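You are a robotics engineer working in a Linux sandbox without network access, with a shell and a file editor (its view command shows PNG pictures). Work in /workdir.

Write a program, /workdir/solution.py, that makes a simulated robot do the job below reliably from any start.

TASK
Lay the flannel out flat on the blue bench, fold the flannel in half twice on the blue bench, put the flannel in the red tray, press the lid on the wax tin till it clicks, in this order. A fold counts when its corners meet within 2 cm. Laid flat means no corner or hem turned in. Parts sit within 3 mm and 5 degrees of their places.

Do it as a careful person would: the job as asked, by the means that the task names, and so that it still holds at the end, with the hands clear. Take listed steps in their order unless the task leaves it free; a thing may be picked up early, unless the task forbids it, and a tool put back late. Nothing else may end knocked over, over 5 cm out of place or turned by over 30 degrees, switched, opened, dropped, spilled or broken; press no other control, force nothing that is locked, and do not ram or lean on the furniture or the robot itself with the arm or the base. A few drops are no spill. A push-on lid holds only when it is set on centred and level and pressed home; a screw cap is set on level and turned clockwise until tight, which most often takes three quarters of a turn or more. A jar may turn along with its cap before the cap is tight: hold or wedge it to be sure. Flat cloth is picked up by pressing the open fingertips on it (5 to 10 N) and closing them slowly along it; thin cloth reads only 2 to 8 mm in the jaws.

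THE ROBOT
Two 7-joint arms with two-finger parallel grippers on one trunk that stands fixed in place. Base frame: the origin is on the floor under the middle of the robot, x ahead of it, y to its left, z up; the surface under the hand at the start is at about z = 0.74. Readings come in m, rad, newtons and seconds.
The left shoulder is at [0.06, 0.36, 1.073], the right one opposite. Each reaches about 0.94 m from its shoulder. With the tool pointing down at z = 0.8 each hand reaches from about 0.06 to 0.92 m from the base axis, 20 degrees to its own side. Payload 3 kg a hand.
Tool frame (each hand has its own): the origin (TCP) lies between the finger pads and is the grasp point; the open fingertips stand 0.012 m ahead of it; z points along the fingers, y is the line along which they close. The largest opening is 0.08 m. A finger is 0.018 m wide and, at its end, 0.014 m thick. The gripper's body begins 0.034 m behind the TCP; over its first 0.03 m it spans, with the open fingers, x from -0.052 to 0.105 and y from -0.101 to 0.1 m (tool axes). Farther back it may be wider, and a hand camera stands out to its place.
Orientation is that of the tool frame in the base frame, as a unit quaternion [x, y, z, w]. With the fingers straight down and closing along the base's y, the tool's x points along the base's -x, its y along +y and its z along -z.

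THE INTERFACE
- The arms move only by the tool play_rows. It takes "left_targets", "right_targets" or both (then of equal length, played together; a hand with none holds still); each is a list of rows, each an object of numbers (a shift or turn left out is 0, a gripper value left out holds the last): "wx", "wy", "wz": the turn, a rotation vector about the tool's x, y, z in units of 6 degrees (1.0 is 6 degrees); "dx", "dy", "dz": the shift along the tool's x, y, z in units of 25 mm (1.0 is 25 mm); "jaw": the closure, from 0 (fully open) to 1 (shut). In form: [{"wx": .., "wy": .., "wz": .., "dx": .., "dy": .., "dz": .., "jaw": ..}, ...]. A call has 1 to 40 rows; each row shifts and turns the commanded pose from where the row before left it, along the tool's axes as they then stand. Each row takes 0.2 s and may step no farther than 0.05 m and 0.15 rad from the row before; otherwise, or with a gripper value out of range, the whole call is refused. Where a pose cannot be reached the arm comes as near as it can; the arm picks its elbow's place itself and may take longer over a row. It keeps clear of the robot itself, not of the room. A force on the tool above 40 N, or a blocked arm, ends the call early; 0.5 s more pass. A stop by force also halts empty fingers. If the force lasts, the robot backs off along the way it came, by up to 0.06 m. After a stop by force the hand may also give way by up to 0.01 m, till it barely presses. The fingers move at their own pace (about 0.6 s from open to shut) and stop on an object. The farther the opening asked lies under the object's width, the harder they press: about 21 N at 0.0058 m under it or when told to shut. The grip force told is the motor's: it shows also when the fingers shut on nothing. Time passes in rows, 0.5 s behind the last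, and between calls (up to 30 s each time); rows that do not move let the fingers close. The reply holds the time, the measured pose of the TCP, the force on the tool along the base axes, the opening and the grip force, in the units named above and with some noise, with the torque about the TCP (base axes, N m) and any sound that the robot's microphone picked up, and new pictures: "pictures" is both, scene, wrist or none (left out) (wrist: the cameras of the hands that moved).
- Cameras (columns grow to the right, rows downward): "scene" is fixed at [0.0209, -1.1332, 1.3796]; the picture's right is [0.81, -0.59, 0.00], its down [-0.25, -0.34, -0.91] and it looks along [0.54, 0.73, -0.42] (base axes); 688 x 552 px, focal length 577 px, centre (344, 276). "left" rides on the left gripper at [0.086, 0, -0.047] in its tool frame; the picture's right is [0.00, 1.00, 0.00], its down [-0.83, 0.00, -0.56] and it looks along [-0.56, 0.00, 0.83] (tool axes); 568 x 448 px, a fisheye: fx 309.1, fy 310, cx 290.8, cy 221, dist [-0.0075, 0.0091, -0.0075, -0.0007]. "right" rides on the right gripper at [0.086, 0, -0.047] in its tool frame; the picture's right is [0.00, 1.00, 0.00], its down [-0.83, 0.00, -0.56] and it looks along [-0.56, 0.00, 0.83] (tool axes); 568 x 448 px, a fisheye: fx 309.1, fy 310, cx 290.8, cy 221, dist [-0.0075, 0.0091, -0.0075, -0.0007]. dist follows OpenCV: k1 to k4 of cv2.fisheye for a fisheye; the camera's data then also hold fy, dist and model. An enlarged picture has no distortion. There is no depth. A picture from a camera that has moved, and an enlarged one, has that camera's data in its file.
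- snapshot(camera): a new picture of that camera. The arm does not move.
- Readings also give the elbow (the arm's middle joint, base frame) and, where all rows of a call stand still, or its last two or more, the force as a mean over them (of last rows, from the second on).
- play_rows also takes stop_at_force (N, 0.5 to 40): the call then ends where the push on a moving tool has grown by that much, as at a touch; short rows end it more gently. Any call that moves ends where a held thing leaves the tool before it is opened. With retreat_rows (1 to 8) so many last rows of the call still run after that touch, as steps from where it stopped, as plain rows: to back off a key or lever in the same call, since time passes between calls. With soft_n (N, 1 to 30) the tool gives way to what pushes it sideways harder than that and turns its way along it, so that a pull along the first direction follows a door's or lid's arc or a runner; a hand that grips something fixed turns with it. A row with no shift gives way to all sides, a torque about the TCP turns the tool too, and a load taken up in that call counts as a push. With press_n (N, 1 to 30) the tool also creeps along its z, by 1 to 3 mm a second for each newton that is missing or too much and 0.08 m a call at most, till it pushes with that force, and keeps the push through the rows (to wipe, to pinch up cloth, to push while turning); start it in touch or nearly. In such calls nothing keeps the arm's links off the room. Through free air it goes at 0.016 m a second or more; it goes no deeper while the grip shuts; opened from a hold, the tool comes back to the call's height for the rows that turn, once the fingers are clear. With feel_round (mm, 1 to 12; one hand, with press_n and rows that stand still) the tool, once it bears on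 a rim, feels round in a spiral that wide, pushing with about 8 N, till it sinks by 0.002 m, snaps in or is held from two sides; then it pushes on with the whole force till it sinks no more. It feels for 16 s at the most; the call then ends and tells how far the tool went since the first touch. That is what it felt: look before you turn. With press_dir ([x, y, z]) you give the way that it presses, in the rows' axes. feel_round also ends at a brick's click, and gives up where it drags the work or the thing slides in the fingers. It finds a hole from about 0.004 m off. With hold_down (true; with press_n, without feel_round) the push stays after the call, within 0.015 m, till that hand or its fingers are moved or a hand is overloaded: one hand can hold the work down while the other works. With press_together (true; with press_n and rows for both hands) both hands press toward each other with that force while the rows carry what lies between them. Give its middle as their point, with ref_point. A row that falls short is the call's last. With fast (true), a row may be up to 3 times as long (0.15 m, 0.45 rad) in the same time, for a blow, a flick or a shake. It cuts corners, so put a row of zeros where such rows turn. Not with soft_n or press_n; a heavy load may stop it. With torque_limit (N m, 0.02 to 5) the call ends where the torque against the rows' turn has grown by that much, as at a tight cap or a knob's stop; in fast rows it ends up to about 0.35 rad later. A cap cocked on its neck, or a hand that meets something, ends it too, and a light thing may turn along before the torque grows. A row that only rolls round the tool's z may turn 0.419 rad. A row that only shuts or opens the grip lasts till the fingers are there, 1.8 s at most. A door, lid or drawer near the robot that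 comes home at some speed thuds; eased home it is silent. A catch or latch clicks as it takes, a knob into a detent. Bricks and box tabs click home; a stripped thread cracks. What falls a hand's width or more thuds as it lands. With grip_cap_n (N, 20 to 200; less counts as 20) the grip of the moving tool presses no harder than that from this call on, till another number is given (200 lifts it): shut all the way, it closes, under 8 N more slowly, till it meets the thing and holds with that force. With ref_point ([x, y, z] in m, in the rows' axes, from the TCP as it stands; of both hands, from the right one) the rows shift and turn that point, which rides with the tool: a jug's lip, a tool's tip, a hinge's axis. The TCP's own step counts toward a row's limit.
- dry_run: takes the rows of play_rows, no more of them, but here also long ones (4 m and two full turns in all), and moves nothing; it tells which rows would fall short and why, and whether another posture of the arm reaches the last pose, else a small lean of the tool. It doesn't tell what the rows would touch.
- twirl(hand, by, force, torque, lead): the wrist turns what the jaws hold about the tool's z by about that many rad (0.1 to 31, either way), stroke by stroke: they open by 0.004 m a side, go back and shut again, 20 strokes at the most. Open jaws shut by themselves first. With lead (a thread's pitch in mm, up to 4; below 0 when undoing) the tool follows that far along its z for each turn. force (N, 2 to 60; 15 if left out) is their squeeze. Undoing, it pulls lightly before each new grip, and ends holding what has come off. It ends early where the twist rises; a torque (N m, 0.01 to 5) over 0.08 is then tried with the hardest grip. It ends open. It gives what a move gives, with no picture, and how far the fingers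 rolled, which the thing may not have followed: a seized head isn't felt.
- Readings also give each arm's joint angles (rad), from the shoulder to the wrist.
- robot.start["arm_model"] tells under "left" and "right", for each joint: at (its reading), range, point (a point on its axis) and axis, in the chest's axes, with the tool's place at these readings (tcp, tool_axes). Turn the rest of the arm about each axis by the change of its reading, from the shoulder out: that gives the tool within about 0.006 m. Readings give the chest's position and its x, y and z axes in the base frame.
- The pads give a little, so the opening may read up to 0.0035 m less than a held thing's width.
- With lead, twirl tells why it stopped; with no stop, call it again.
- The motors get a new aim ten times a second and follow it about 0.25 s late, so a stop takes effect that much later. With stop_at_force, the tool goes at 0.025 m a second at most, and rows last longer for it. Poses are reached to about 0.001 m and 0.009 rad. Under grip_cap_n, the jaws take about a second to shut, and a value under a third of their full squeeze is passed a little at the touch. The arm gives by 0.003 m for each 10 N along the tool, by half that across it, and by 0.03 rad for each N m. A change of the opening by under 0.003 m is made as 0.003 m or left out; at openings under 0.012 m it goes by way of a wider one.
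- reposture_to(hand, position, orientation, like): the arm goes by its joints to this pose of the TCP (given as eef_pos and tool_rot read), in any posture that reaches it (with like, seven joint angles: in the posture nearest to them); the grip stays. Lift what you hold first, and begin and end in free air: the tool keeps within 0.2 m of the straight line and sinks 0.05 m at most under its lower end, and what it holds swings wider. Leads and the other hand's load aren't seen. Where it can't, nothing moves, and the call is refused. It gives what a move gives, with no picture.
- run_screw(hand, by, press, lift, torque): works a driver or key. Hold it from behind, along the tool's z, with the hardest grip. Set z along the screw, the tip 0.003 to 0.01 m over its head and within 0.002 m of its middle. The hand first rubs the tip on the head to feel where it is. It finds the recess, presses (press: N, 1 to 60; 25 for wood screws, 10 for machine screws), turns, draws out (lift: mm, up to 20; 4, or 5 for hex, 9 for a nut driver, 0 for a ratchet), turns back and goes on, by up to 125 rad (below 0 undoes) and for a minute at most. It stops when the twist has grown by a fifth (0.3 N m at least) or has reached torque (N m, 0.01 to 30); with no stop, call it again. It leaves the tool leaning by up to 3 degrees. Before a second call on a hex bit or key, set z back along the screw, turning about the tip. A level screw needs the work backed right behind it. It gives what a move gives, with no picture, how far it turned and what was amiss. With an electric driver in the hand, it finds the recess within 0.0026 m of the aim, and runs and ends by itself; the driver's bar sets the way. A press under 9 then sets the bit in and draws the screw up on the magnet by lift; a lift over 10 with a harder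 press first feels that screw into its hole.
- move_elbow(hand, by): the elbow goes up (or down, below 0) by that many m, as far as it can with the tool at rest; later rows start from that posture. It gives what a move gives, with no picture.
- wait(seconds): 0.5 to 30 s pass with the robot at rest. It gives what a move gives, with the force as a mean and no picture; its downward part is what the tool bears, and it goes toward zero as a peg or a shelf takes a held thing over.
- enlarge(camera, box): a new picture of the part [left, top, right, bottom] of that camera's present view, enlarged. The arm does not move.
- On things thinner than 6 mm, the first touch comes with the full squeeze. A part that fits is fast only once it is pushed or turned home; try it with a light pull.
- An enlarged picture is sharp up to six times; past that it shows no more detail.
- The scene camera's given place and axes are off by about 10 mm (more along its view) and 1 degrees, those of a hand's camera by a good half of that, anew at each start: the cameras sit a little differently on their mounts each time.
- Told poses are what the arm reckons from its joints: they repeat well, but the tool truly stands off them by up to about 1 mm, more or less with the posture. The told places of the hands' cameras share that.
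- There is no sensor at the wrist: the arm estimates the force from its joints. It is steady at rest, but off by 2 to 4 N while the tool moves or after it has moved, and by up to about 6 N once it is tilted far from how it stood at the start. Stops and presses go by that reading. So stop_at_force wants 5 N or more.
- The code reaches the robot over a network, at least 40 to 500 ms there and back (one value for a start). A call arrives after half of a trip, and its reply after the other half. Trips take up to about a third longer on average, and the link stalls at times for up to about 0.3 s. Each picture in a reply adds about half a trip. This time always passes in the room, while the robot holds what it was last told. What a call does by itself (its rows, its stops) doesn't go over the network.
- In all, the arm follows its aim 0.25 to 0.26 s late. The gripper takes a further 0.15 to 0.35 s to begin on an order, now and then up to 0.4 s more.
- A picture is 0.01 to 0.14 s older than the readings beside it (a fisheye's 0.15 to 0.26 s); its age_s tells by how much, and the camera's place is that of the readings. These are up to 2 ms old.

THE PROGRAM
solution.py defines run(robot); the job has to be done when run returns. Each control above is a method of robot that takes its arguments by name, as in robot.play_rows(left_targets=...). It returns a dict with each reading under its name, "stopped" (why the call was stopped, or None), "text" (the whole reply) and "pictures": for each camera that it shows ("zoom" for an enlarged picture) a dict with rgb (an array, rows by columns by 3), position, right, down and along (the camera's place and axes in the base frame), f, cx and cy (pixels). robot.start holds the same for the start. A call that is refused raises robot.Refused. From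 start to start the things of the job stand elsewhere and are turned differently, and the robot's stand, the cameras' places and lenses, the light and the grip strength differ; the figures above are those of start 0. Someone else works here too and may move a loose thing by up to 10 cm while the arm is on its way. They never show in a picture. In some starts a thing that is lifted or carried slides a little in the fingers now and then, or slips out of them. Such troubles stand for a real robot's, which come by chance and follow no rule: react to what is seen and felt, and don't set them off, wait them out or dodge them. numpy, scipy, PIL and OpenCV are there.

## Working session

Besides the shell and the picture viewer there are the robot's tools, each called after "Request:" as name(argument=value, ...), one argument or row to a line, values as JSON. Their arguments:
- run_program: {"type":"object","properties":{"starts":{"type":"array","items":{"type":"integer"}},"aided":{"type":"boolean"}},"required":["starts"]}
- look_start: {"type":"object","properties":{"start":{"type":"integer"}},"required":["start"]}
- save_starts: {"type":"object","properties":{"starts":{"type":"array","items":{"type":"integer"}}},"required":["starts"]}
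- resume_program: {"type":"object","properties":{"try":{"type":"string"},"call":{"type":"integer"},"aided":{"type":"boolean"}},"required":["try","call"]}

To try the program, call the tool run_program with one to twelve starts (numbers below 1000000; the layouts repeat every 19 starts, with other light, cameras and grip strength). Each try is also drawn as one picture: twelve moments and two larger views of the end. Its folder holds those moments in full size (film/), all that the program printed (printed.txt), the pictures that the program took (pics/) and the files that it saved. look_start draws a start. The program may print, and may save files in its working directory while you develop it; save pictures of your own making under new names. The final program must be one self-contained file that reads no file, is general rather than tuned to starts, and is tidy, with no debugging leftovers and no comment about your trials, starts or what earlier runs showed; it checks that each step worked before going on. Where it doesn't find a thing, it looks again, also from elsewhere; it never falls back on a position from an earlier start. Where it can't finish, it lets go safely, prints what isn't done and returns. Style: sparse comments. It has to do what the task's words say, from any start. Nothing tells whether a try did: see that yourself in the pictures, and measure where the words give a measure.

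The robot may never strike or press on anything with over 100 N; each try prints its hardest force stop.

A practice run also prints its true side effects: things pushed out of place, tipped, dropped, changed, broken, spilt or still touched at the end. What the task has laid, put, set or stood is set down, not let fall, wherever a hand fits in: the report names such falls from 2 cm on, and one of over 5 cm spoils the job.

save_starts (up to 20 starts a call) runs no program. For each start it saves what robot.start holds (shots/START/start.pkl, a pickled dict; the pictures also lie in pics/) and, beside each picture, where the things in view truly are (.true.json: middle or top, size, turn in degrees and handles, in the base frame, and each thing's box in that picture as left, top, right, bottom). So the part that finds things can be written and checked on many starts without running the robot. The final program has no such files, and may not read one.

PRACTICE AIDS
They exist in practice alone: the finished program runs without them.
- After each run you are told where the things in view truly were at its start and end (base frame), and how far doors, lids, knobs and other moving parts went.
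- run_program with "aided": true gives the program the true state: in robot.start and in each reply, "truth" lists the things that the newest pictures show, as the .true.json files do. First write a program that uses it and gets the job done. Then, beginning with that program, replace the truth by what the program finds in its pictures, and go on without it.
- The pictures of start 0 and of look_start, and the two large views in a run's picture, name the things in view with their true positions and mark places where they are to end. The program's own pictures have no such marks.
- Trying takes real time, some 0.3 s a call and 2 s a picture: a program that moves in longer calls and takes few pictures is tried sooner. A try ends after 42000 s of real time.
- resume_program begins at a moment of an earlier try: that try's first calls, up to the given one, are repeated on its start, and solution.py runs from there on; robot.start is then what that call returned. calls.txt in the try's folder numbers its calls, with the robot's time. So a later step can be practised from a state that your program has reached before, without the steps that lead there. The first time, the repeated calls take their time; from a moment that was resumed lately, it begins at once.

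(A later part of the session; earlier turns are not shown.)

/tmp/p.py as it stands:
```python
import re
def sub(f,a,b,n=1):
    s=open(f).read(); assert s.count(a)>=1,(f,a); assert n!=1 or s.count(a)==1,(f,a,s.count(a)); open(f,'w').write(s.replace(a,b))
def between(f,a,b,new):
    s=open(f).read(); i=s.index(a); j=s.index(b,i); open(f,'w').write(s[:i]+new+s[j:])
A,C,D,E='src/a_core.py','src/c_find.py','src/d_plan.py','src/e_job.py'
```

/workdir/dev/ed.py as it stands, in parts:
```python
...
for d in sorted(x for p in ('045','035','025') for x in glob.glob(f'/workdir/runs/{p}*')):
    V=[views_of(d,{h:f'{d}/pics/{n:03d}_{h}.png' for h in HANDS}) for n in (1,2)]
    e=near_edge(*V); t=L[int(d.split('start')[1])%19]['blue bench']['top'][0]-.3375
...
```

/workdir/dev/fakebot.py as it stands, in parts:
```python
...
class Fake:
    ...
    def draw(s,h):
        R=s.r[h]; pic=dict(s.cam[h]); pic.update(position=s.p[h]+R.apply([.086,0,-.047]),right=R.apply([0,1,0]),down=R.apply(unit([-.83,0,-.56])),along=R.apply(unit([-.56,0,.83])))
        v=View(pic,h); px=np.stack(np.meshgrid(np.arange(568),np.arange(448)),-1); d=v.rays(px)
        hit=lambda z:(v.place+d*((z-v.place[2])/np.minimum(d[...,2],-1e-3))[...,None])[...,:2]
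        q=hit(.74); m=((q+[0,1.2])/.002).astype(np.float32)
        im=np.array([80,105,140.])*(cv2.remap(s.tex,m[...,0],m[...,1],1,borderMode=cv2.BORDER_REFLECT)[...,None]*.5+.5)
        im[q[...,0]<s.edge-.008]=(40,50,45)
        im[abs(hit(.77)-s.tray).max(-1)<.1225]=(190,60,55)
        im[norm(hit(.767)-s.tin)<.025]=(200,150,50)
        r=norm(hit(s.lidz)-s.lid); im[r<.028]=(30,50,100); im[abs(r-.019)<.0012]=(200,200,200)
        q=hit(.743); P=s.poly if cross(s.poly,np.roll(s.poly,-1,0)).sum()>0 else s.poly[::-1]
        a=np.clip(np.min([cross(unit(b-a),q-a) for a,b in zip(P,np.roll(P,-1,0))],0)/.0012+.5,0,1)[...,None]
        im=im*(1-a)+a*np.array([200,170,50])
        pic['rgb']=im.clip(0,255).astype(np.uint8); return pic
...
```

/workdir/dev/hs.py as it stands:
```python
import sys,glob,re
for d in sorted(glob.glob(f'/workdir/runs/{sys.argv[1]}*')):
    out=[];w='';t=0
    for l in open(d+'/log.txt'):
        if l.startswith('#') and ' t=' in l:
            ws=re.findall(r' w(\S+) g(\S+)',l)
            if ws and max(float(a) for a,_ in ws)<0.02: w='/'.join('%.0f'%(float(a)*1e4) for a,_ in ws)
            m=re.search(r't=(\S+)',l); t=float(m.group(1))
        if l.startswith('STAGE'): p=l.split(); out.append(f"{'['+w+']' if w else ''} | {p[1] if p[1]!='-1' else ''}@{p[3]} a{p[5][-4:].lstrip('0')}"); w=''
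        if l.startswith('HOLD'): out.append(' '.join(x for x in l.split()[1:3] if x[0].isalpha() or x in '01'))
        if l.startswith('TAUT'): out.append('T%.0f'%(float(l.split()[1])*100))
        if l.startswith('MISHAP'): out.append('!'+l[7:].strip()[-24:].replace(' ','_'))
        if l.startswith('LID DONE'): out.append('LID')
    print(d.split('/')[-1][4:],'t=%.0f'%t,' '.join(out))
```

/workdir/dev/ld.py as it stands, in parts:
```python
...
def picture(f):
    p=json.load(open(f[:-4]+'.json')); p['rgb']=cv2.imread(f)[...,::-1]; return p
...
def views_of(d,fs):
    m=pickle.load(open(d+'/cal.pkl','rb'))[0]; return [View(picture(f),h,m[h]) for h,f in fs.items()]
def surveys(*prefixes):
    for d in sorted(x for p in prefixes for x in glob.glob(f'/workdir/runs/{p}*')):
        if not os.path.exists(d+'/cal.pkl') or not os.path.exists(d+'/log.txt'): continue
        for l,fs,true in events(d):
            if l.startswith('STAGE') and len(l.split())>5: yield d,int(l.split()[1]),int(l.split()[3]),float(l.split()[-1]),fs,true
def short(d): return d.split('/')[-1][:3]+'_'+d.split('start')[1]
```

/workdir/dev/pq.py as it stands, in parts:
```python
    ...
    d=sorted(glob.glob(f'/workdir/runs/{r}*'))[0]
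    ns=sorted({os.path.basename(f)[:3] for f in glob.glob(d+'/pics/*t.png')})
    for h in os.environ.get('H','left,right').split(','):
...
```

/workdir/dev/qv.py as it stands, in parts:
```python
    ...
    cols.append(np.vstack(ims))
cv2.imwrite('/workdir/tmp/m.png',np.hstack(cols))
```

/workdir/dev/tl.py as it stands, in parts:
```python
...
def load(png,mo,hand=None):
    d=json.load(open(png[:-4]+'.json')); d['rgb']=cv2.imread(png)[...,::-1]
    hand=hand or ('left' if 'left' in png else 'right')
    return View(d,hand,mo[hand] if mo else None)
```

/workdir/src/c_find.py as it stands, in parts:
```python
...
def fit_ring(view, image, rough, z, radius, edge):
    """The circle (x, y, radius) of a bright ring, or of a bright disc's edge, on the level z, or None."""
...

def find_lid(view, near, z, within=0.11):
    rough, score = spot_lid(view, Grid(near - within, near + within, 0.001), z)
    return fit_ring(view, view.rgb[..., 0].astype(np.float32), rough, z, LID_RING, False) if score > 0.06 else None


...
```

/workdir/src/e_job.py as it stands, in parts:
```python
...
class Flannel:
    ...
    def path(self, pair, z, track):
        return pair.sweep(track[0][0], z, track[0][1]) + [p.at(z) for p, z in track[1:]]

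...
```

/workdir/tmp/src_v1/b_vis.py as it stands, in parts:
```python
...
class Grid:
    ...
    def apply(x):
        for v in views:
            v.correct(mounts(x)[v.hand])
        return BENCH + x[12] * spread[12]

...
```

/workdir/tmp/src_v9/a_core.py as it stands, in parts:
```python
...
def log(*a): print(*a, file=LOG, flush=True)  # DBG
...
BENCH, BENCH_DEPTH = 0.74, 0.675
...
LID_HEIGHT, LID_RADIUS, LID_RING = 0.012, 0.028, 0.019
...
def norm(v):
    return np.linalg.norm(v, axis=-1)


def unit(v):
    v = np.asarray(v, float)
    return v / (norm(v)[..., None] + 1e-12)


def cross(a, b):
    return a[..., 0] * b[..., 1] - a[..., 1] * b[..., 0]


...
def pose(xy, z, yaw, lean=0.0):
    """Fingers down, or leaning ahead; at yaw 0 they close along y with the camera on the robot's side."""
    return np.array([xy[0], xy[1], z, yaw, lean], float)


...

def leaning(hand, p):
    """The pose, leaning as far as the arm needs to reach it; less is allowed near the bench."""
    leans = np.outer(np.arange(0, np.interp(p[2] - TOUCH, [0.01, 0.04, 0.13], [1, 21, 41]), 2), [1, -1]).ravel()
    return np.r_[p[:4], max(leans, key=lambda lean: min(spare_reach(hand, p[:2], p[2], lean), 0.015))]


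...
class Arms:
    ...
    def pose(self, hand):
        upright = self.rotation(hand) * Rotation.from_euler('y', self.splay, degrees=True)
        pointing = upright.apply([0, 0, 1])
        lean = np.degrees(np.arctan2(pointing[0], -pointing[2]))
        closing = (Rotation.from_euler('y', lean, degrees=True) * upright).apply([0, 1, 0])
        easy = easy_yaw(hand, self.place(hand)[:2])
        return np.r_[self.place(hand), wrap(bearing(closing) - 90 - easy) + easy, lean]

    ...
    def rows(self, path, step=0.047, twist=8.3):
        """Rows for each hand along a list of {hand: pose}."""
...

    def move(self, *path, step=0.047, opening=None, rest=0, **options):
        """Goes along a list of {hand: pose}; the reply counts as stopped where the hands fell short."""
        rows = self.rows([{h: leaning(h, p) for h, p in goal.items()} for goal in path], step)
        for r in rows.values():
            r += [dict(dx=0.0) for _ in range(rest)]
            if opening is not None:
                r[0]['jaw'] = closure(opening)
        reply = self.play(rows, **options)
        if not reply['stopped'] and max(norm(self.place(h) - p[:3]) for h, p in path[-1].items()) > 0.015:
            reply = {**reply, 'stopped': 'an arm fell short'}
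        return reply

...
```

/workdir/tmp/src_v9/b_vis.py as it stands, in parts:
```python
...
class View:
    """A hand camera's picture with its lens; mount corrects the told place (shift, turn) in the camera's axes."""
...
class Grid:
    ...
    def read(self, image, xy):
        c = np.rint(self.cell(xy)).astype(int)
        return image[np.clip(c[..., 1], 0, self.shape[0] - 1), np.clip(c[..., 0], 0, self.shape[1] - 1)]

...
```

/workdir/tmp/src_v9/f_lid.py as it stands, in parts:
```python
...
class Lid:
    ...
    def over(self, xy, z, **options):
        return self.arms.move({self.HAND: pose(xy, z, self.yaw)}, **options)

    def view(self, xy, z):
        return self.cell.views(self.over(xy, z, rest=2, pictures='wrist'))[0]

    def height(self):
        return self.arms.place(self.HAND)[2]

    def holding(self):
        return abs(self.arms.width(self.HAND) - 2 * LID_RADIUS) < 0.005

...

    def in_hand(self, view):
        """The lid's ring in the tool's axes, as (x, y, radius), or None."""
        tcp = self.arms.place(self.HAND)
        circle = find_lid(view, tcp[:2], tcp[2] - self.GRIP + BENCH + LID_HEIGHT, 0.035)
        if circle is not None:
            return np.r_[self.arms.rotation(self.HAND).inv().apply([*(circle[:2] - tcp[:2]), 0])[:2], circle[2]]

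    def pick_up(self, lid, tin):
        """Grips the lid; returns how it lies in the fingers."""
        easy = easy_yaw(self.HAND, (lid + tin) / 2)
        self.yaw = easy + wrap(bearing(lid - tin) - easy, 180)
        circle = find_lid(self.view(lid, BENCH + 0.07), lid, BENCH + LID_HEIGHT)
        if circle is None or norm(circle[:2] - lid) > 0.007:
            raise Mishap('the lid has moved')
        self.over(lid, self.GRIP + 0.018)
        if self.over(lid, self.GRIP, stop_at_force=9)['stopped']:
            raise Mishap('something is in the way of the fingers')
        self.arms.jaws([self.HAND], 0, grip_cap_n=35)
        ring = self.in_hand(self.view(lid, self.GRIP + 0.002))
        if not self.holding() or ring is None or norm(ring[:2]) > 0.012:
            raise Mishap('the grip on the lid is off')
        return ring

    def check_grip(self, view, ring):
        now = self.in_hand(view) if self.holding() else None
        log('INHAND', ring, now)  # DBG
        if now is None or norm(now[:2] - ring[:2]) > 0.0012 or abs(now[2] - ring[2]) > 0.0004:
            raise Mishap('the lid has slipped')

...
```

```bash
cd /workdir; python3 dev/hs.py 055 2>&1 | sed 's/ | /|/g; s/!a_pinch_has_missed/!miss/g'
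```

```text
start101 t=457 |@5 a.29 rim T18 [21/23]|@21 a.58 rim T32 [27/27]|@37 a.62 rim T28 [27/25]|@59 a.52 hem T16 [127/125]|@81 a.63 whole T25 [131/133]|0@104 a.97 fold 0 !miss [0/25]|@117 a.90 whole T25 [133/125]|0@138 a1.01 fold 0 [27/25]|1@157 a.50 fold 1 [32/47]|2@183 a.25 stow [46/42]|3@203 a.26 LID
start103 t=268 |@5 a.29 rim T21 [51/26]|@20 a.57 hem T23 [129/126]|0@39 a1.01 fold 0 [26/26]|1@57 a.51 fold 1 [36/47]|2@83 a.26 stow [49/59]|3@103 a.26 LID
start104 t=432 |@5 a.25 rim T20 [45/25]|@20 a.31 rim T28 [38/27]|@38 a.27 shake right |@55 a.37 rim T40 [25/23]|@71 a.45 hem T24 [126/131]|@89 a.88 whole T25 [133/131]|0@108 a1.00 fold 0 [25/20]|1@124 a.51 fold 1 [34/34]|2@150 a.26 stow [49/50]|3@170 a.26 LID
start107 t=958 |@5 a.28 rim T25 [24/40]|@21 a.82 hem T23 [128/128]|@40 a1.00 wipe [0/0]|@49 a.88 whole T25 [132/128]|0@70 a.99 fold 0 !miss [24/0]|@80 a.91 whole T26 [132/124]|0@101 a1.02 fold 0 [24/24]|1@119 a.51 fold 1 [40/48]|2@145 a.26 stow !se_is_wedged_in_the_jaws [44/92]|@158 a.26 rim T17 [32/24]|@178 a.32 rim T41 [24/24]|@199 a.51 hem T20 [124/124]|@217 a.96 whole T25 [132/136]|0@237 a1.01 fold 0 !miss [0/20]|@247 a.95 whole T25 [124/132]|0@265 a1.02 fold 0 !miss [0/24]|@276 a.93 whole T25 [132/124]|0@297 a1.02 fold 0 !miss [0/20]|@307 a.92 whole T25 [124/128]|0@325 a1.02 fold 0 [20/24]|1@342 a.51 fold 1 [40/56]|2@368 a.26 stow [44/56]|@388 a.27 rim T18 [32/24]|@412 a.59 hem T24 [124/132]|@431 a.94
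start108 t=966 |@4 a.30 rim T19 [53/25]|@19 a.26 rim T18 [48/25]|@36 a.21 shake right |@54 a.32 hem T15 [130/128]|@73 a.43 rim T35 [42/25]|@96 a.37 hem T19 [132/130]|@117 a.39 rim T31 [21/36]|@132 a.62 whole T24 [134/126]|@152 a.99 whole T25 [134/130]|@172 a.99 whole again T25 [132/126]|@193 a1.01 hem T23 [134/126]|@213 a.96 whole T25 [126/130]|@234 a.98 whole again T26 [126/132]|@255 a1.00 hem T23 [128/132]|@274 a.94 whole T25 [126/128]|@296 a.99 whole again T25 [132/126]|@317 a.98 hem T23 [132/126]|@338 a1.00 whole T26 [126/132]|@358 a.97 wipe [0/0]|@368 a.92 whole again T25 [134/128]|@388 a1.01 hem T23 [134/134]|@409 a1.01
start109 t=1156 |@5 a.22 shake right |@17 a.36 hem T21 [133/129]|@35 a.45 whole T24 [129/133]|@53 a.76 hem T17 [133/117]|@72 a.85 hem T23 [129/133]|@91 a.89 hem T21 [129/125]|@110 a.94 hem T25 [133/133]|0@131 a.99 fold 0 [20/27]|1@149 a.51 fold 1 !_layer_has_stayed_behind [35/23]|@173 a.40 hem T27 [133/125]|0@192 a1.00 fold 0 [27/27]|1@209 a.51 fold 1 [31/47]|@236 a.26 rim T18 [20/27]|@251 a.31 rim T24 [23/16]|@266 a.67 whole T25 [133/129]|0@286 a.98 fold 0 !miss [23/0]|@298 a.90 whole T25 [133/133]|@319 a.96 whole T25 [125/133]|@339 a.96 whole T25 [133/133]|0@357 a.99 fold 0 [23/16]|1@373 a.50 fold 1 !se_is_wedged_in_the_jaws [43/129]|@395 a.47 hem T25 [129/133]|0@416 a1.00 fold 0 [23/23]|@433 a.52 hem T25 [129/129]|0@452 a1.01 fold 0 [23/23]|1@469 a.51 fold 1 [35/43]|2@495 a.26 stow [47/55]|3@515 a.26 !the_lid_has_moved LID
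start111 t=1029 |@5 a.30 rim T19 [27/27]|@22 a.62 hem T25 [132/132]|@41 a.60 hem T18 !an_arm_fell_short [24/24]|@67 a.43 rim T34 [42/33]|@83 a.42 hem T18 [132/129]|@102 a.46 rim T29 [18/24]|@117 a.70 hem T25 [129/126]|@137 a.99 wipe [0/0]|@147 a.91 hem T19 [132/132]|@166 a.98 whole T25 [135/126]|@186 a.99 wipe [9/0]|@196 a.91 whole again T25 [33/126]|@217 a1.00 hem T24 [132/132]|@236 a1.01 whole T25 [126/126]|@256 a.99 whole again T25 [132/126]|@277 a.99 hem T24 [123/132]|0@297 a1.03 fold 0 [27/24]|1@313 a.51 fold 1 [33/48]|2@339 a.25 stow !_is_now_the_measured_one [45/54]|@360 a.21 rim T17 [21/21]|@377 a.31 rim T22 [21/15]|@397 a.77 hem T23 [126/132]|@416 a1.00 wipe [0/0]|@425 a.91 hem T24 [132/126]|0@444 a.99 fold 0 [24/21]|1@462 a.50 fold 1 [33/33]|2@488 a.26 stow [45/24]|@508 a.27
start113 t=965 |@5 a.30 rim T27 [26/41]|@21 a.36 rim T34 [26/48]|@38 a.36 shake right |@50 a.27 rim T35 [22/26]|@67 a.52 hem T23 [126/126]|@86 a.91 whole T24 [133/133]|@107 a.97 whole T25 [133/129]|@127 a.92 whole T25 [133/126]|0@149 a.99 fold 0 [26/19]|@169 a.49 hem T25 [129/133]|@187 a.58 rim !the_flannel_has_moved |@190 a.58 rim T29 [33/33]|@206 a.55 whole T25 [133/133]|@224 a.59 rim !and_has_lost_the_flannel [0/26]|@240 a.30 hem T17 [133/126]|@259 a.40 hem T14 [133/126]|@282 a.82 whole T25 [126/126]|@301 a.94 hem T24 [133/133]|@322 a.99 hem T25 [126/133]|@345 a1.02 hem T24 [133/133]|@365 a1.01 whole T25 [126/133]|@386 a1.00 whole T25 [122/126]|@408 a1.00
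start95 t=1081 |@5 a.29 rim T22 [32/25]|@21 a.50 rim T32 [43/25]|@38 a.54 whole T26 [126/124]|0@60 a1.00 fold 0 !miss [25/0]|@71 a.93 whole T25 [124/133]|0@93 a1.02 fold 0 [25/25]|1@110 a.50 fold 1 [34/50]|@137 a.25 rim T18 [29/20]|@153 a.62 whole T26 [128/126]|0@179 a.98 fold 0 [18/25]|1@201 a.50 fold 1 !_layer_has_stayed_behind [32/25]|@222 a.40 hem T25 [124/133]|@242 a.53 rim T27 [25/25]|@259 a.75 whole T22 [126/128]|@282 a.97 wipe [0/0]|@293 a.87 whole T25 [133/133]|0@313 a1.00 fold 0 [25/25]|1@331 a.51 fold 1 [34/45]|2@358 a.25 stow [45/59]|3@378 a.26 !e_grip_on_the_lid_is_off !the_lid_has_slipped !the_lid_has_slipped !the_lid_has_slipped !the_lid_has_slipped !the_lid_has_slipped !the_lid_has_slipped !the_lid_has_slipped
start97 t=397 |@5 a.26 rim T26 [25/22]|@26 a.55 rim T34 [25/30]|@41 a.56 whole T23 [124/124]|@61 a.98 whole again T25 [129/122]|@83 a.99 hem T24 [132/133]|0@103 a1.00 fold 0 [25/25]|1@121 a.50 fold 1 [34/50]|2@148 a.25 stow [46/50]|3@168 a.26 LID
start98 t=768 |@5 a.25 rim T18 [44/26]|@21 a.24 rim T19 [26/26]|@36 a.71 whole T21 [125/133]|@56 a.87 rim T32 [18/21]|@71 a.83 whole T25 [125/125]|@89 a1.01 whole again T25 [135/125]|@108 a1.00 hem T24 [135/125]|@128 a1.01 wipe [0/0]|@138 a.90 hem T24 [133/133]|@158 a1.01 whole T25 [135/125]|@179 a.98 whole again T25 [133/125]|@200 a.97 hem T24 [135/133]|@219 a.99 whole T25 [125/127]|0@240 a1.02 fold 0 [26/26]|1@257 a.51 fold 1 [34/47]|2@284 a.25 stow [39/55]|3@304 a.26 LID
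start99 t=1038 |@5 a.27 rim T25 [25/48]|@21 a.35 rim T20 [32/21]|@40 a.45 rim T32 [40/27]|@64 a.38 rim T21 [25/25]|@80 a.66 hem T16 [126/105]|@101 a.74 hem T25 [132/132]|@120 a.95 hem T25 [132/132]|@142 a1.01 wipe [0/0]|@156 a.93 whole T24 [134/134]|@188 a.95 whole again T25 [132/134]|@207 a.96 hem T25 [126/132]|0@227 a.99 fold 0 [19/19]|1@244 a.51 fold 1 !_is_now_the_measured_one [32/25]|@279 a.34 rim T32 [50/23]|@295 a.45 hem T23 [126/126]|@316 a.77 whole T25 [132/132]|0@336 a1.01 fold 0 [25/25]|1@353 a.51 fold 1 [36/46]|2@382 a.25 stow [40/57]|3@403 a.26 !the_lid_has_slipped LID
```

```bash
cd /workdir; awk '/^STAGE 3/{f=1} f' runs/055_start95/log.txt | grep -E "^(FOUND|INHAND|MISHAP|RING|    TEXT)" | cut -c1-190 | head -70
```

```text
RING [ 0.3591 -0.3295  0.0247] 8e-05
RING [ 0.3583 -0.3298  0.0246] 6e-05
FOUND tin [array([ 0.3591, -0.3295]), array([ 0.3583, -0.3298])] [ 0.3587 -0.3296] {'wax tin': [0.358, -0.33, 0.753], 'wax tin lid': [0.617, -0.331, 0.746]}
RING [ 0.6164 -0.3293  0.0191] 2e-05
RING [ 0.6181 -0.3301  0.019 ] 2e-05
FOUND lid [array([ 0.6164, -0.3293]), array([ 0.6181, -0.3301])] [ 0.6172 -0.3297] {'wax tin': [0.358, -0.33, 0.753], 'wax tin lid': [0.617, -0.331, 0.746]}
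RING [ 0.6178 -0.3298  0.019 ] 1e-05
MISHAP the grip on the lid is off
RING [ 0.3583 -0.3295  0.0247] 6e-05
RING [ 0.3582 -0.3299  0.0248] 8e-05
FOUND tin [array([ 0.3583, -0.3295]), array([ 0.3582, -0.3299])] [ 0.3583 -0.3297] {'wax tin': [0.358, -0.33, 0.753], 'wax tin lid': [0.678, -0.37, 0.746]}
RING [ 0.6775 -0.3695  0.019 ] 3e-05
RING [ 0.6792 -0.3698  0.019 ] 3e-05
FOUND lid [array([ 0.6775, -0.3695]), array([ 0.6792, -0.3698])] [ 0.6783 -0.3696] {'wax tin': [0.358, -0.33, 0.753], 'wax tin lid': [0.678, -0.37, 0.746]}
RING [ 0.6791 -0.3695  0.019 ] 2e-05
RING [ 0.6773 -0.3692  0.019 ] 3e-05
FOUND lid [array([ 0.6791, -0.3695]), array([ 0.6773, -0.3692])] [ 0.6782 -0.3693] {'wax tin': [0.358, -0.33, 0.753], 'wax tin lid': [0.678, -0.37, 0.746]}
RING [ 0.6792 -0.3692  0.019 ] 2e-05
RING [ 0.6808 -0.3683  0.0193] 8e-05
RING [ 0.4193 -0.3358  0.0189] 2e-05
INHAND [-0.0029  0.0011  0.0193] [-0.0005  0.0009  0.0189]
MISHAP the lid has slipped
RING [ 0.3591 -0.3294  0.0247] 7e-05
RING [ 0.358  -0.3301  0.0246] 9e-05
FOUND tin [array([ 0.3591, -0.3294]), array([ 0.358 , -0.3301])] [ 0.3585 -0.3297] {'wax tin': [0.358, -0.33, 0.753], 'wax tin lid': [0.679, -0.369, 0.746]}
RING [ 0.6781 -0.3687  0.019 ] 2e-05
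RING [ 0.6794 -0.3694  0.019 ] 1e-05
FOUND lid [array([ 0.6781, -0.3687]), array([ 0.6794, -0.3694])] [ 0.6788 -0.369 ] {'wax tin': [0.358, -0.33, 0.753], 'wax tin lid': [0.679, -0.369, 0.746]}
RING [ 0.6793 -0.3687  0.019 ] 1e-05
RING [ 0.68   -0.3688  0.0192] 0.0001
RING [ 0.4199 -0.3358  0.0189] 1e-05
INHAND [-0.0011  0.0007  0.0192] [-0.0006  0.0008  0.0189]
RING [ 0.3589 -0.3294  0.025 ] 6e-05
INHAND [-0.0011  0.0007  0.0192] None
MISHAP the lid has slipped
RING [ 0.3592 -0.3292  0.0249] 0.00011
RING [ 0.3581 -0.3303  0.0247] 0.00013
FOUND tin [array([ 0.3592, -0.3292]), array([ 0.3581, -0.3303])] [ 0.3586 -0.3298] {'wax tin': [0.358, -0.33, 0.753], 'wax tin lid': [0.679, -0.37, 0.746]}
RING [ 0.68   -0.3693  0.019 ] 5e-05
RING [ 0.6799 -0.3697  0.019 ] 2e-05
FOUND lid [array([ 0.68  , -0.3693]), array([ 0.6799, -0.3697])] [ 0.68   -0.3695] {'wax tin': [0.358, -0.33, 0.753], 'wax tin lid': [0.679, -0.37, 0.746]}
RING [ 0.68   -0.3691  0.019 ] 4e-05
RING [ 0.6819 -0.3687  0.0191] 8e-05
RING [ 0.4187 -0.3355  0.019 ] 3e-05
INHAND [-0.0012  0.0009  0.0191] [-0.0004  0.0012  0.019 ]
RING [ 0.3582 -0.3295  0.0251] 7e-05
INHAND [-0.0012  0.0009  0.0191] None
MISHAP the lid has slipped
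RING [ 0.3588 -0.3296  0.0249] 0.00012
RING [ 0.358  -0.33    0.0248] 0.00012
FOUND tin [array([ 0.3588, -0.3296]), array([ 0.358, -0.33 ])] [ 0.3584 -0.3298] {'wax tin': [0.358, -0.33, 0.753], 'wax tin lid': [0.68, -0.37, 0.746]}
RING [ 0.6799 -0.3697  0.019 ] 1e-05
RING [ 0.681  -0.3701  0.019 ] 2e-05
FOUND lid [array([ 0.6799, -0.3697]), array([ 0.681 , -0.3701])] [ 0.6804 -0.3699] {'wax tin': [0.358, -0.33, 0.753], 'wax tin lid': [0.68, -0.37, 0.746]}
RING [ 0.681  -0.3694  0.019 ] 1e-05
RING [ 0.6809 -0.3686  0.0189] 5e-05
RING [ 0.4181 -0.3365  0.0188] 5e-05
INHAND [0.0001 0.0009 0.0189] [0.0002 0.0009 0.0188]
RING [ 0.3587 -0.3292  0.025 ] 8e-05
RING [ 0.3594 -0.3293  0.0184] 0.00067
INHAND [0.0001 0.0009 0.0189] None
MISHAP the lid has slipped
RING [ 0.3591 -0.3291  0.0249] 0.00012
RING [ 0.3582 -0.33    0.0248] 0.00011
FOUND tin [array([ 0.3591, -0.3291]), array([ 0.3582, -0.33  ])] [ 0.3586 -0.3296] {'wax tin': [0.358, -0.33, 0.753], 'wax tin lid': [0.68, -0.37, 0.746]}
RING [ 0.6793 -0.3701  0.019 ] 5e-05
RING [ 0.6805 -0.37    0.019 ] 2e-05
FOUND lid [array([ 0.6793, -0.3701]), array([ 0.6805, -0.37  ])] [ 0.6799 -0.3701] {'wax tin': [0.358, -0.33, 0.753], 'wax tin lid': [0.68, -0.37, 0.746]}
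RING [ 0.6802 -0.3691  0.019 ] 3e-05
RING [ 0.6819 -0.3689  0.0194] 7e-05
```

```bash
cd /workdir/dev; cat > lv.py <<'EOF'
from ld import *
d=glob.glob('/workdir/runs/'+sys.argv[1]+'*')[0]
fs=sorted(glob.glob(d+'/pics/*_right.png'))
out=[]
for f in fs:
    if os.path.exists(f.replace('right','left')): continue
    p=json.load(open(f[:-4]+'.json'))
    if p['position'][2]<0.85 and int(os.path.basename(f)[:3])>int(sys.argv[2]): out.append((f,p['position']))
print([(os.path.basename(f)[:3],np.round(p,3).tolist()) for f,p in out[:12]])
ims=[cv2.imread(f)[180:448,154:414] for f,_ in out[:10]]
ims+= [ims[0]*0]*(10-len(ims))
cv2.imwrite('/workdir/tmp/m.png',np.vstack([np.hstack(ims[:5]),np.hstack(ims[5:])]))
EOF
python3 lv.py 055_start95 420
```

```text
[('438', [0.532, -0.33, 0.803]), ('451', [0.593, -0.358, 0.803]), ('453', [0.334, -0.326, 0.846]), ('468', [0.594, -0.358, 0.802]), ('470', [0.335, -0.326, 0.848]), ('471', [0.278, -0.318, 0.847]), ('486', [0.596, -0.358, 0.803]), ('488', [0.333, -0.326, 0.847]), ('489', [0.279, -0.319, 0.847]), ('504', [0.596, -0.358, 0.803]), ('506', [0.334, -0.326, 0.846]), ('507', [0.278, -0.319, 0.845])]
```

View /workdir/tmp/m.png

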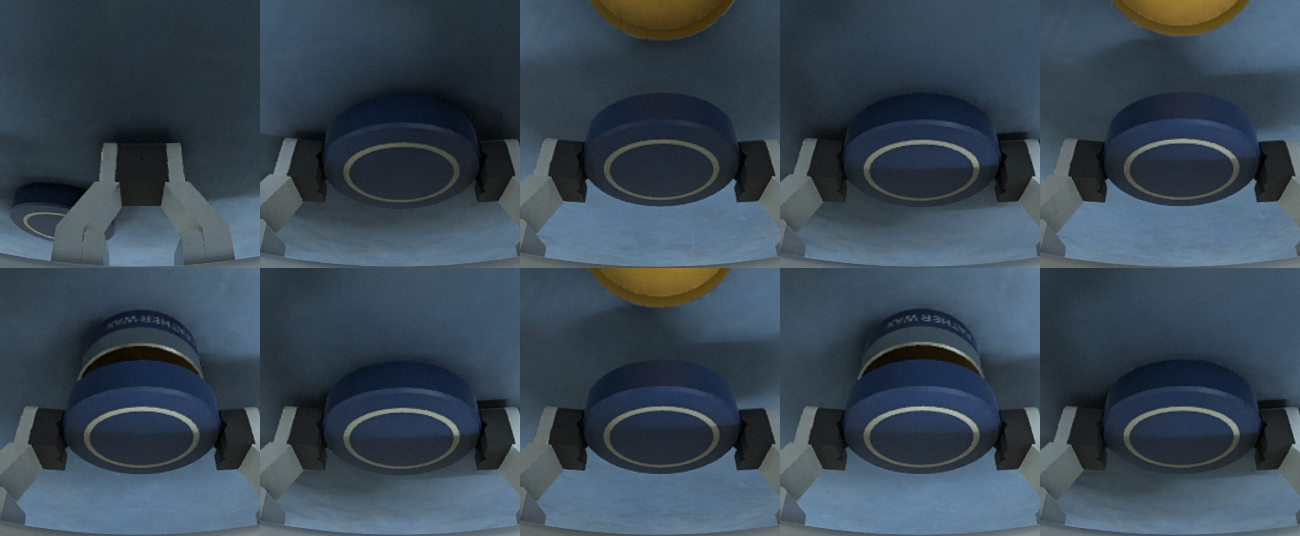

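```bash
cd /workdir; grep -H "^INHAND" runs/0[3-5]*/log.txt | sed 's#runs/##; s#/log.txt:INHAND##' | python3 -c "
import sys,re,numpy as np
last=None
for l in sys.stdin:
    n=l.split()[0]; v=[float(x)*1e3 for x in re.findall(r'-?\d+\.\d*',l.split(' ',1)[1])]
    key=(n,tuple(v[:3]))
    if key!=last: print(); print(n,'ref %.1f %.1f %.1f'%tuple(v[:3]),end=' ')
    last=key
    print('| d %.1f %.1f %.1f'%tuple(np.array(v[3:])-v[:3]) if len(v)==6 else '| None',end=' ')
"; echo; awk '/^STAGE 3/{f=1} f' runs/055_start95/log.txt | grep -B9 -m1 "^INHAND" | sed 's/l:.*r:/r:/' | cut -c1-170
```

```text
046_start76 ref -5.0 -0.2 20.3 | d 0.0 0.3 -0.2 | None 
046_start76 ref -5.5 -0.3 20.2 | d 0.7 0.2 -0.2 | None 
046_start76 ref -2.8 -0.2 19.6 | d -0.8 -0.1 0.3 | None 
046_start76 ref -2.4 -0.0 19.6 | d 0.4 -0.2 -0.2 | None 
046_start76 ref -3.2 -0.3 19.4 | d -0.4 0.2 0.1 | None 
046_start76 ref -3.3 -0.1 19.6 | d 0.5 0.0 0.0 | None 
046_start76 ref -2.0 -0.0 19.4 | d 0.5 -0.1 -0.1 | None 
046_start79 ref -4.4 -1.2 19.4 | d -0.3 0.2 0.0 | d 0.3 0.1 0.0 
046_start88 ref -5.5 -0.4 19.4 | d 0.6 -0.2 -0.1 | d 0.0 0.1 0.0 
046_start92 ref -1.6 0.9 18.7 | d 0.4 0.2 0.0 | d 0.1 -0.1 0.0 
055_start101 ref -0.8 0.8 18.9 | d 0.6 -0.2 -0.2 | d 0.0 -0.2 0.0 
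055_start103 ref -2.7 0.6 19.6 | d 0.2 0.0 -0.1 | d 0.1 0.0 0.0 
055_start104 ref 0.7 1.0 18.7 | d 0.4 0.0 -0.1 | d 0.3 -0.1 -0.1 
055_start109 ref -1.1 0.4 19.0 | d -0.2 0.1 0.1 | d -0.1 -0.1 0.1 
055_start95 ref -2.9 1.1 19.3 | d 2.4 -0.2 -0.4 
055_start95 ref -1.1 0.7 19.2 | d 0.5 0.1 -0.3 | None 
055_start95 ref -1.2 0.9 19.1 | d 0.8 0.3 -0.1 | None 
055_start95 ref 0.1 0.9 18.9 | d 0.1 0.0 -0.1 | None 
055_start95 ref -1.7 1.1 19.4 | d 0.4 -0.3 -0.3 | None 
055_start95 ref -2.2 1.2 19.3 | d -1.1 -0.3 0.2 | None 
055_start95 ref -1.3 1.0 19.2 | d 0.5 0.3 -0.3 | None 
055_start97 ref -0.8 0.9 18.5 | d -0.1 -0.2 0.1 | d 0.6 -0.3 0.0 
055_start98 ref -5.8 0.8 19.9 | d 0.0 0.3 0.0 | d 0.4 0.0 -0.1 
055_start99 ref -3.5 0.8 19.2 | None 
055_start99 ref -2.6 0.9 19.1 | d 0.2 -0.1 0.0 | d 0.4 -0.1 0.0 
#399 play_rows t=853.9 real=2.4 stop=None r:[ 0.6779 -0.3688  0.754  -7.1103  0.243 ] F[0.1, 2.0, 0.4] w0.0799 g0.1
#400 play_rows t=855.6 real=4.5 stop=None r:[ 0.6779 -0.3687  0.7539 -7.1103  0.243 ] F[0.1, 2.2, 0.5] w0.0545 g38.3
#401 play_rows t=856.8 real=5.2 stop=None r:[ 0.6778 -0.3691  0.7566 -7.1094  0.2145] F[-0.4, 1.4, -1.0] w0.0545 g37.8 [-0.4 -0.6  0.6  2.7  0.4  0.9 -0.1] [ 0.8  1.  -0.
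    TRUE [[0.353, 0.191, 0.751], [0.348, 0.192, 0.75], [0.351, 0.191, 0.747], [0.354, 0.193, 0.745]] 0.27 0.762
RING [ 0.6808 -0.3683  0.0193] 8e-05
#402 play_rows t=857.6 real=3.0 stop=None r:[ 0.6784 -0.37    0.7998 -7.1093 -0.2074] F[1.5, 1.8, -1.5] w0.0545 g37.5
#403 play_rows t=859.8 real=8.9 stop=None r:[ 0.4187 -0.3367  0.7992 -7.1103 -0.243 ] F[1.5, 2.9, -0.4] w0.0544 g38.1 [-0.4 -0.6  0.6  2.7  0.4  0.9 -0.1] [ 1.4  0.4 -1. 
    TRUE [[0.353, 0.191, 0.751], [0.348, 0.192, 0.75], [0.351, 0.191, 0.747], [0.354, 0.193, 0.745]] 0.27 0.762
RING [ 0.4193 -0.3358  0.0189] 2e-05
INHAND [-0.0029  0.0011  0.0193] [-0.0005  0.0009  0.0189]
```

```bash
cd /workdir; python3 - <<'EOF'
exec(open('/tmp/p.py').read())
F='src/f_lid.py'
between(F,"    def in_hand(self, view):","    def pick_up",'''    def in_hand(self, view, expected=None):
        """The middle of the lid's ring in the tool's axes, or None; its size tells its height."""
        tcp, turn = self.arms.place(self.HAND), self.arms.rotation(self.HAND)
        if expected is None:
            z = tcp[2] - self.GRIP + BENCH + LID_HEIGHT
            circle = find_lid(view, tcp[:2], z, 0.035)
        else:
            *rough, z = tcp + turn.apply(expected)
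            circle = fit_lid(view, rough, z)
        if circle is not None and self.holding():
            return turn.inv().apply(view.place + ([*circle[:2], z] - view.place) * LID_RING / circle[2] - tcp)

''')
sub(F,"if not self.holding() or ring is None or norm(ring[:2]) > 0.012:","if ring is None or norm(ring[:2]) > 0.012:")
sub(F,"now = self.in_hand(view) if self.holding() else None","now = self.in_hand(view, ring)")
sub(F,"norm(now[:2] - ring[:2]) > 0.0012 or abs(now[2] - ring[2]) > 0.0004","norm(now[:2] - ring[:2]) > 0.002 or abs(now[2] - ring[2]) > 0.003")
sub(C,'''def find_lid(view, near, z, within=0.11):''','''def fit_lid(view, rough, z):
    return fit_ring(view, view.rgb[..., 0].astype(np.float32), rough, z, LID_RING, False)


def find_lid(view, near, z, within=0.11):''')
sub(C,"return fit_ring(view, view.rgb[..., 0].astype(np.float32), rough, z, LID_RING, False) if score > 0.06 else None","return fit_lid(view, rough, z) if score > 0.06 else None")
EOF
cat > dev/lt.py <<'EOF'
"""Replays the in-hand checks on logged pictures."""
from ld import *
class FA:
    def place(s,h): return s.p
    def rotation(s,h): return s.r
    def width(s,h): return .055
for d in sorted(x for p in sys.argv[1:] for x in glob.glob(f'/workdir/runs/{p}*')):
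    if 'INHAND' not in open(d+'/log.txt').read(): continue
    m=pickle.load(open(d+'/cal.pkl','rb'))[0]['right']; job=Lid.__new__(Lid); job.arms=a=FA(); ring=None; print(short(d),end=' ')
    for f in sorted(glob.glob(d+'/pics/*_right.png'),key=lambda f:int(os.path.basename(f).split('_')[0])):
        if os.path.exists(f.replace('right','left')): continue
        p=json.load(open(f[:-4]+'.json'))
        if p['position'][2]>0.85: continue
        v=View(picture(f),'right',m); y=v.told_axes[:,0]; x=-0.83*v.told_axes[:,1]-0.56*v.told_axes[:,2]; x=unit(x)
        a.r=Rotation.from_matrix(np.c_[x,y,np.cross(x,y)]); a.p=v.told_place-a.r.apply([.086,0,-.047])
        if a.p[2]<0.76: ring=job.in_hand(v); print('\n  ref',None if ring is None else (ring*1e3).round(1),end=' ')
        elif ring is not None and a.p[2]>0.785:
            now=job.in_hand(v,ring); print(None if now is None else ((now-ring)*1e3).round(1),end=' ')
    print()
EOF
cd dev; python3 lt.py 046 055
```

```text
046_76 
  ref [ 1.2  0.5 -0.1] [-0.7 -0.1  0.4] None 
  ref None 
  ref [0.3 0.5 0.3] [-0.4 -0.1  0.2] None 
  ref [0.5 0.4 1.3] [ 0.6  0.  -0.3] None 
  ref [0.9 0.4 1.1] [-0.9 -0.1  0.5] None 
  ref [-0.8  0.5  1.6] [ 0.1 -0.  -0.1] None 
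  ref [0.3 0.4 1.3] [ 0.1  0.1 -0. ] None 
  ref [0.5 0.5 1.7] [-0.1 -0.1  0.1] [-0.6 -0.3 -1.1] 
046_79 
  ref [-2.2 -0.5 -0.9] 
  ref [-1.8 -0.6  1.2] [ 0.2  0.  -0.1] [ 0.1  0.  -0. ] 
046_88 
  ref [-3.2 -0.1  1.6] [ 0.3 -0.  -0.2] [ 0.1  0.1 -0. ] 
046_92 
  ref [-2.6  1.5  3.9] [ 0.3  0.  -0.2] [ 0.3 -0.  -0.2] 
055_101 
  ref [-0.9  1.3  2.9] [-0.4 -0.   0.2] [ 0.3 -0.  -0.2] 
055_103 
  ref [0.1 0.6 1. ] [-0.2  0.   0.2] [-0.3  0.   0.2] 
055_104 
  ref [-0.8  0.9  3. ] [-0.1 -0.1  0.1] [-0.1 -0.1  0.1] 
055_109 
  ref [-0.9  0.4  2.3] [ 0.  0. -0.] [ 0.  0. -0.] 
055_95 
  ref None 
  ref [-0.5  0.4  1.7] [-0.1  0.   1.3] 
  ref [0.2 0.4 2.1] [-0.7  0.1  0.9] None 
  ref [0.1 0.4 2.2] [0.1 0.  0.6] None 
  ref [0.4 0.4 2.5] [-0.2  0.   0.2] None 
  ref [0.5 0.4 1.6] [-0.7  0.1  0.5] None 
  ref [-0.2  0.5  1.3] [ 0. -0. -0.] None 
  ref [0.1 0.4 2. ] [-0.4  0.   1.1] None 
055_97 
  ref [-2.8  0.9  4.5] [ 0.4  0.  -0.3] [ 0.5  0.  -0.3] 
055_98 
  ref [-1.4  0.5  0.6] [-0.2 -0.   0.1] [-0.3  0.   0.1] 
055_99 
  ref [-2.1  1.3  2.1] None 
  ref [-1.4  1.2  2.2] [ 0.1  0.  -0. ] [0.  0.  0.1] 
```

```bash
cd /workdir; awk '/^STAGE 1 call 469/{f=1} /^STAGE 3/{f=0} f' runs/055_start109/log.txt | grep -E "TRUE|^(SHAPE|STAGE|HOLD|CREASE|LAYERS)" | cut -c1-130; cat dev/dm.py | head -20; ls runs/055_start109/d*.png | tail -4
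```

```text
STAGE 1 call 469 area 0.51
HOLD fold 1 [ 0.5192 -0.12  ] -89.784617021826 to [ 0.606 -0.072] 0
    TRUE [[0.439, -0.291, 0.741], [0.436, 0.044, 0.741], [0.433, 0.049, 0.742], [0.436, -0.284, 0.757]] 0.52 0.757
    TRUE [[0.468, -0.272, 0.741], [0.464, 0.03, 0.741], [0.463, 0.035, 0.742], [0.465, -0.266, 0.757]] 0.44 0.812
LAYERS left 0.0039 0.0047 0.0027
    TRUE [[0.376, -0.148, 0.788], [0.375, -0.144, 0.788], [0.363, -0.149, 0.791], [0.396, -0.147, 0.798]] 0.06 0.959
    TRUE [[0.46, -0.145, 0.744], [0.459, -0.149, 0.745], [0.457, -0.153, 0.747], [0.473, -0.15, 0.741]] 0.24 0.773
    TRUE [[0.46, -0.145, 0.744], [0.458, -0.149, 0.746], [0.457, -0.153, 0.748], [0.473, -0.15, 0.741]] 0.26 0.76
SHAPE 2 off [ 0.005  -0.0051  0.0026  0.0015] stray 0.0026 blunt 0.0040 skew 0.0064 area 0.255 [[0.457, -0.151], [0.627, -0.149], 
STAGE 2 call 495 area 0.26
    TRUE [[0.46, -0.145, 0.744], [0.458, -0.149, 0.746], [0.457, -0.153, 0.748], [0.473, -0.15, 0.741]] 0.26 0.76
HOLD stow [ 0.6193 -0.0636] 1.574786798518062 0 6
    TRUE [[0.46, -0.145, 0.744], [0.458, -0.149, 0.746], [0.457, -0.153, 0.748], [0.473, -0.15, 0.741]] 0.26 0.76
    TRUE [[0.462, -0.145, 0.744], [0.46, -0.149, 0.746], [0.46, -0.153, 0.748], [0.475, -0.15, 0.741]] 0.26 0.758
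CREASE 0.0043 0.0055 0.0027
    TRUE [[0.434, 0.098, 0.775], [0.433, 0.103, 0.775], [0.426, 0.098, 0.779], [0.454, 0.103, 0.778]] 0.06 0.946
    TRUE [[0.497, 0.093, 0.75], [0.495, 0.098, 0.751], [0.56, 0.098, 0.762], [0.5, 0.094, 0.745]] 0.24 0.781
    TRUE [[0.5, 0.092, 0.751], [0.498, 0.098, 0.752], [0.568, 0.096, 0.761], [0.502, 0.093, 0.745]] 0.27 0.78
SHAPE 2 off [ 0.0049 -0.0027  0.0008  0.0034] stray 0.0022 blunt 0.0035 skew 0.0004 area 0.258 [[0.498, 0.093], [0.668, 0.097], [0
import sys,glob,cv2,os
sys.path.insert(0,'/workdir'); from mont import mont
r=sys.argv[1]; w=int(sys.argv[2]) if len(sys.argv)>2 else 300
rows=[sorted(glob.glob(d+'/d[0-9]*.png')) for d in sorted(glob.glob(f'/workdir/runs/{r}*'))]
n=int(sys.argv[3]) if len(sys.argv)>3 else max(map(len,rows))
import numpy as np
ims=[];lab=[]
for row in rows:
    for k in range(-(-len(row)//n)*n):
        if k<len(row): ims.append(row[k]); lab.append(row[k].split('/')[-2][9:]+' '+os.path.basename(row[k])[:-4])
        else: ims.append(np.zeros((10,100,3),np.uint8)); lab.append('')
cv2.imwrite('/workdir/tmp/m.png',mont(ims,n,w,lab))
runs/055_start109/d25_453.png
runs/055_start109/d26_470.png
runs/055_start109/d27_497.png
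runs/055_start109/d28_515.png
```

```bash
cd /workdir; python3 - <<'EOF'
exec(open('/tmp/p.py').read())
sub(A,"def leaning(hand, p):","def leaning(hand, p, spare=0.015):")
sub(A,"p[2], lean), 0.015))]","p[2], lean), spare))]")
sub(A,"def move(self, *path, step=0.047, opening=None, rest=0, **options):","def move(self, *path, step=0.047, opening=None, rest=0, spare=0.015, **options):")
sub(A,"self.rows([{h: leaning(h, p) for h, p in goal.items()} for goal in path], step)","self.rows([{h: leaning(h, p, spare) for h, p in goal.items()} for goal in path], step)")
sub('src/f_lid.py',"        return self.arms.move({self.HAND: pose(xy, z, self.yaw)}, **options)","        return self.arms.move({self.HAND: pose(xy, z, self.yaw)}, spare=0, **options)")
EOF
cd dev; cat > pv.py <<'EOF'
"""pv.py RUN first last [scale]: all hand pictures whose file numbers lie in a range."""
import sys,glob,os,cv2,numpy as np
d=glob.glob('/workdir/runs/'+sys.argv[1]+'*')[0]; a,b=int(sys.argv[2]),int(sys.argv[3])
ns=sorted({int(os.path.basename(f).split('_')[0]) for f in glob.glob(d+'/pics/*t.png')}); print([n for n in ns if a-30<=n<=b+30]); ns=[n for n in ns if a<=n<=b]
def rd(n,h):
    f=f'{d}/pics/{n:03d}_{h}.png'; im=cv2.imread(f) if os.path.exists(f) else np.zeros((448,568,3),np.uint8)
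    im=im[:,60:508].copy(); cv2.putText(im,f'{n}{h[0]}',(4,24),0,.9,(255,255,255),2); return im
im=np.hstack([np.vstack([rd(n,h) for h in ('left','right')]) for n in ns]); f=min(1.2,1500/im.shape[1])
cv2.imwrite('/workdir/tmp/m.png',cv2.resize(im,None,fx=f,fy=f,interpolation=cv2.INTER_AREA))
EOF
grep -n "" ../runs/055_start109/calls.txt | sed -n '505,516p' | cut -c1-140; ls ../runs/055_start109/pics | cut -d_ -f1 | sort -nu | tail -22 | tr '\n' ' '
```

```text
505:505 1057.5 s play_rows
506:506 1058.8 s play_rows
507:507 1061.4 s play_rows
508:508 1063.9 s play_rows
509:509 1068.5 s play_rows
510:510 1069.4 s play_rows
511:511 1073.0 s play_rows
512:512 1074.9 s play_rows
513:513 1076.7 s play_rows
514:514 1080.1 s play_rows
515:515 1082.5 s reposture_to
516:516 1085.8 s play_rows
553 555 560 565 567 571 574 575 577 578 579 581 582 583 584 585 586 587 591 593 594 601 
```

```bash
cd /workdir/dev; python3 pv.py 055_start109 555 574
```

```text
[527, 535, 545, 547, 550, 553, 555, 560, 565, 567, 571, 574, 575, 577, 578, 579, 581, 582, 583, 584, 585, 586, 587, 591, 593, 594, 601]
```

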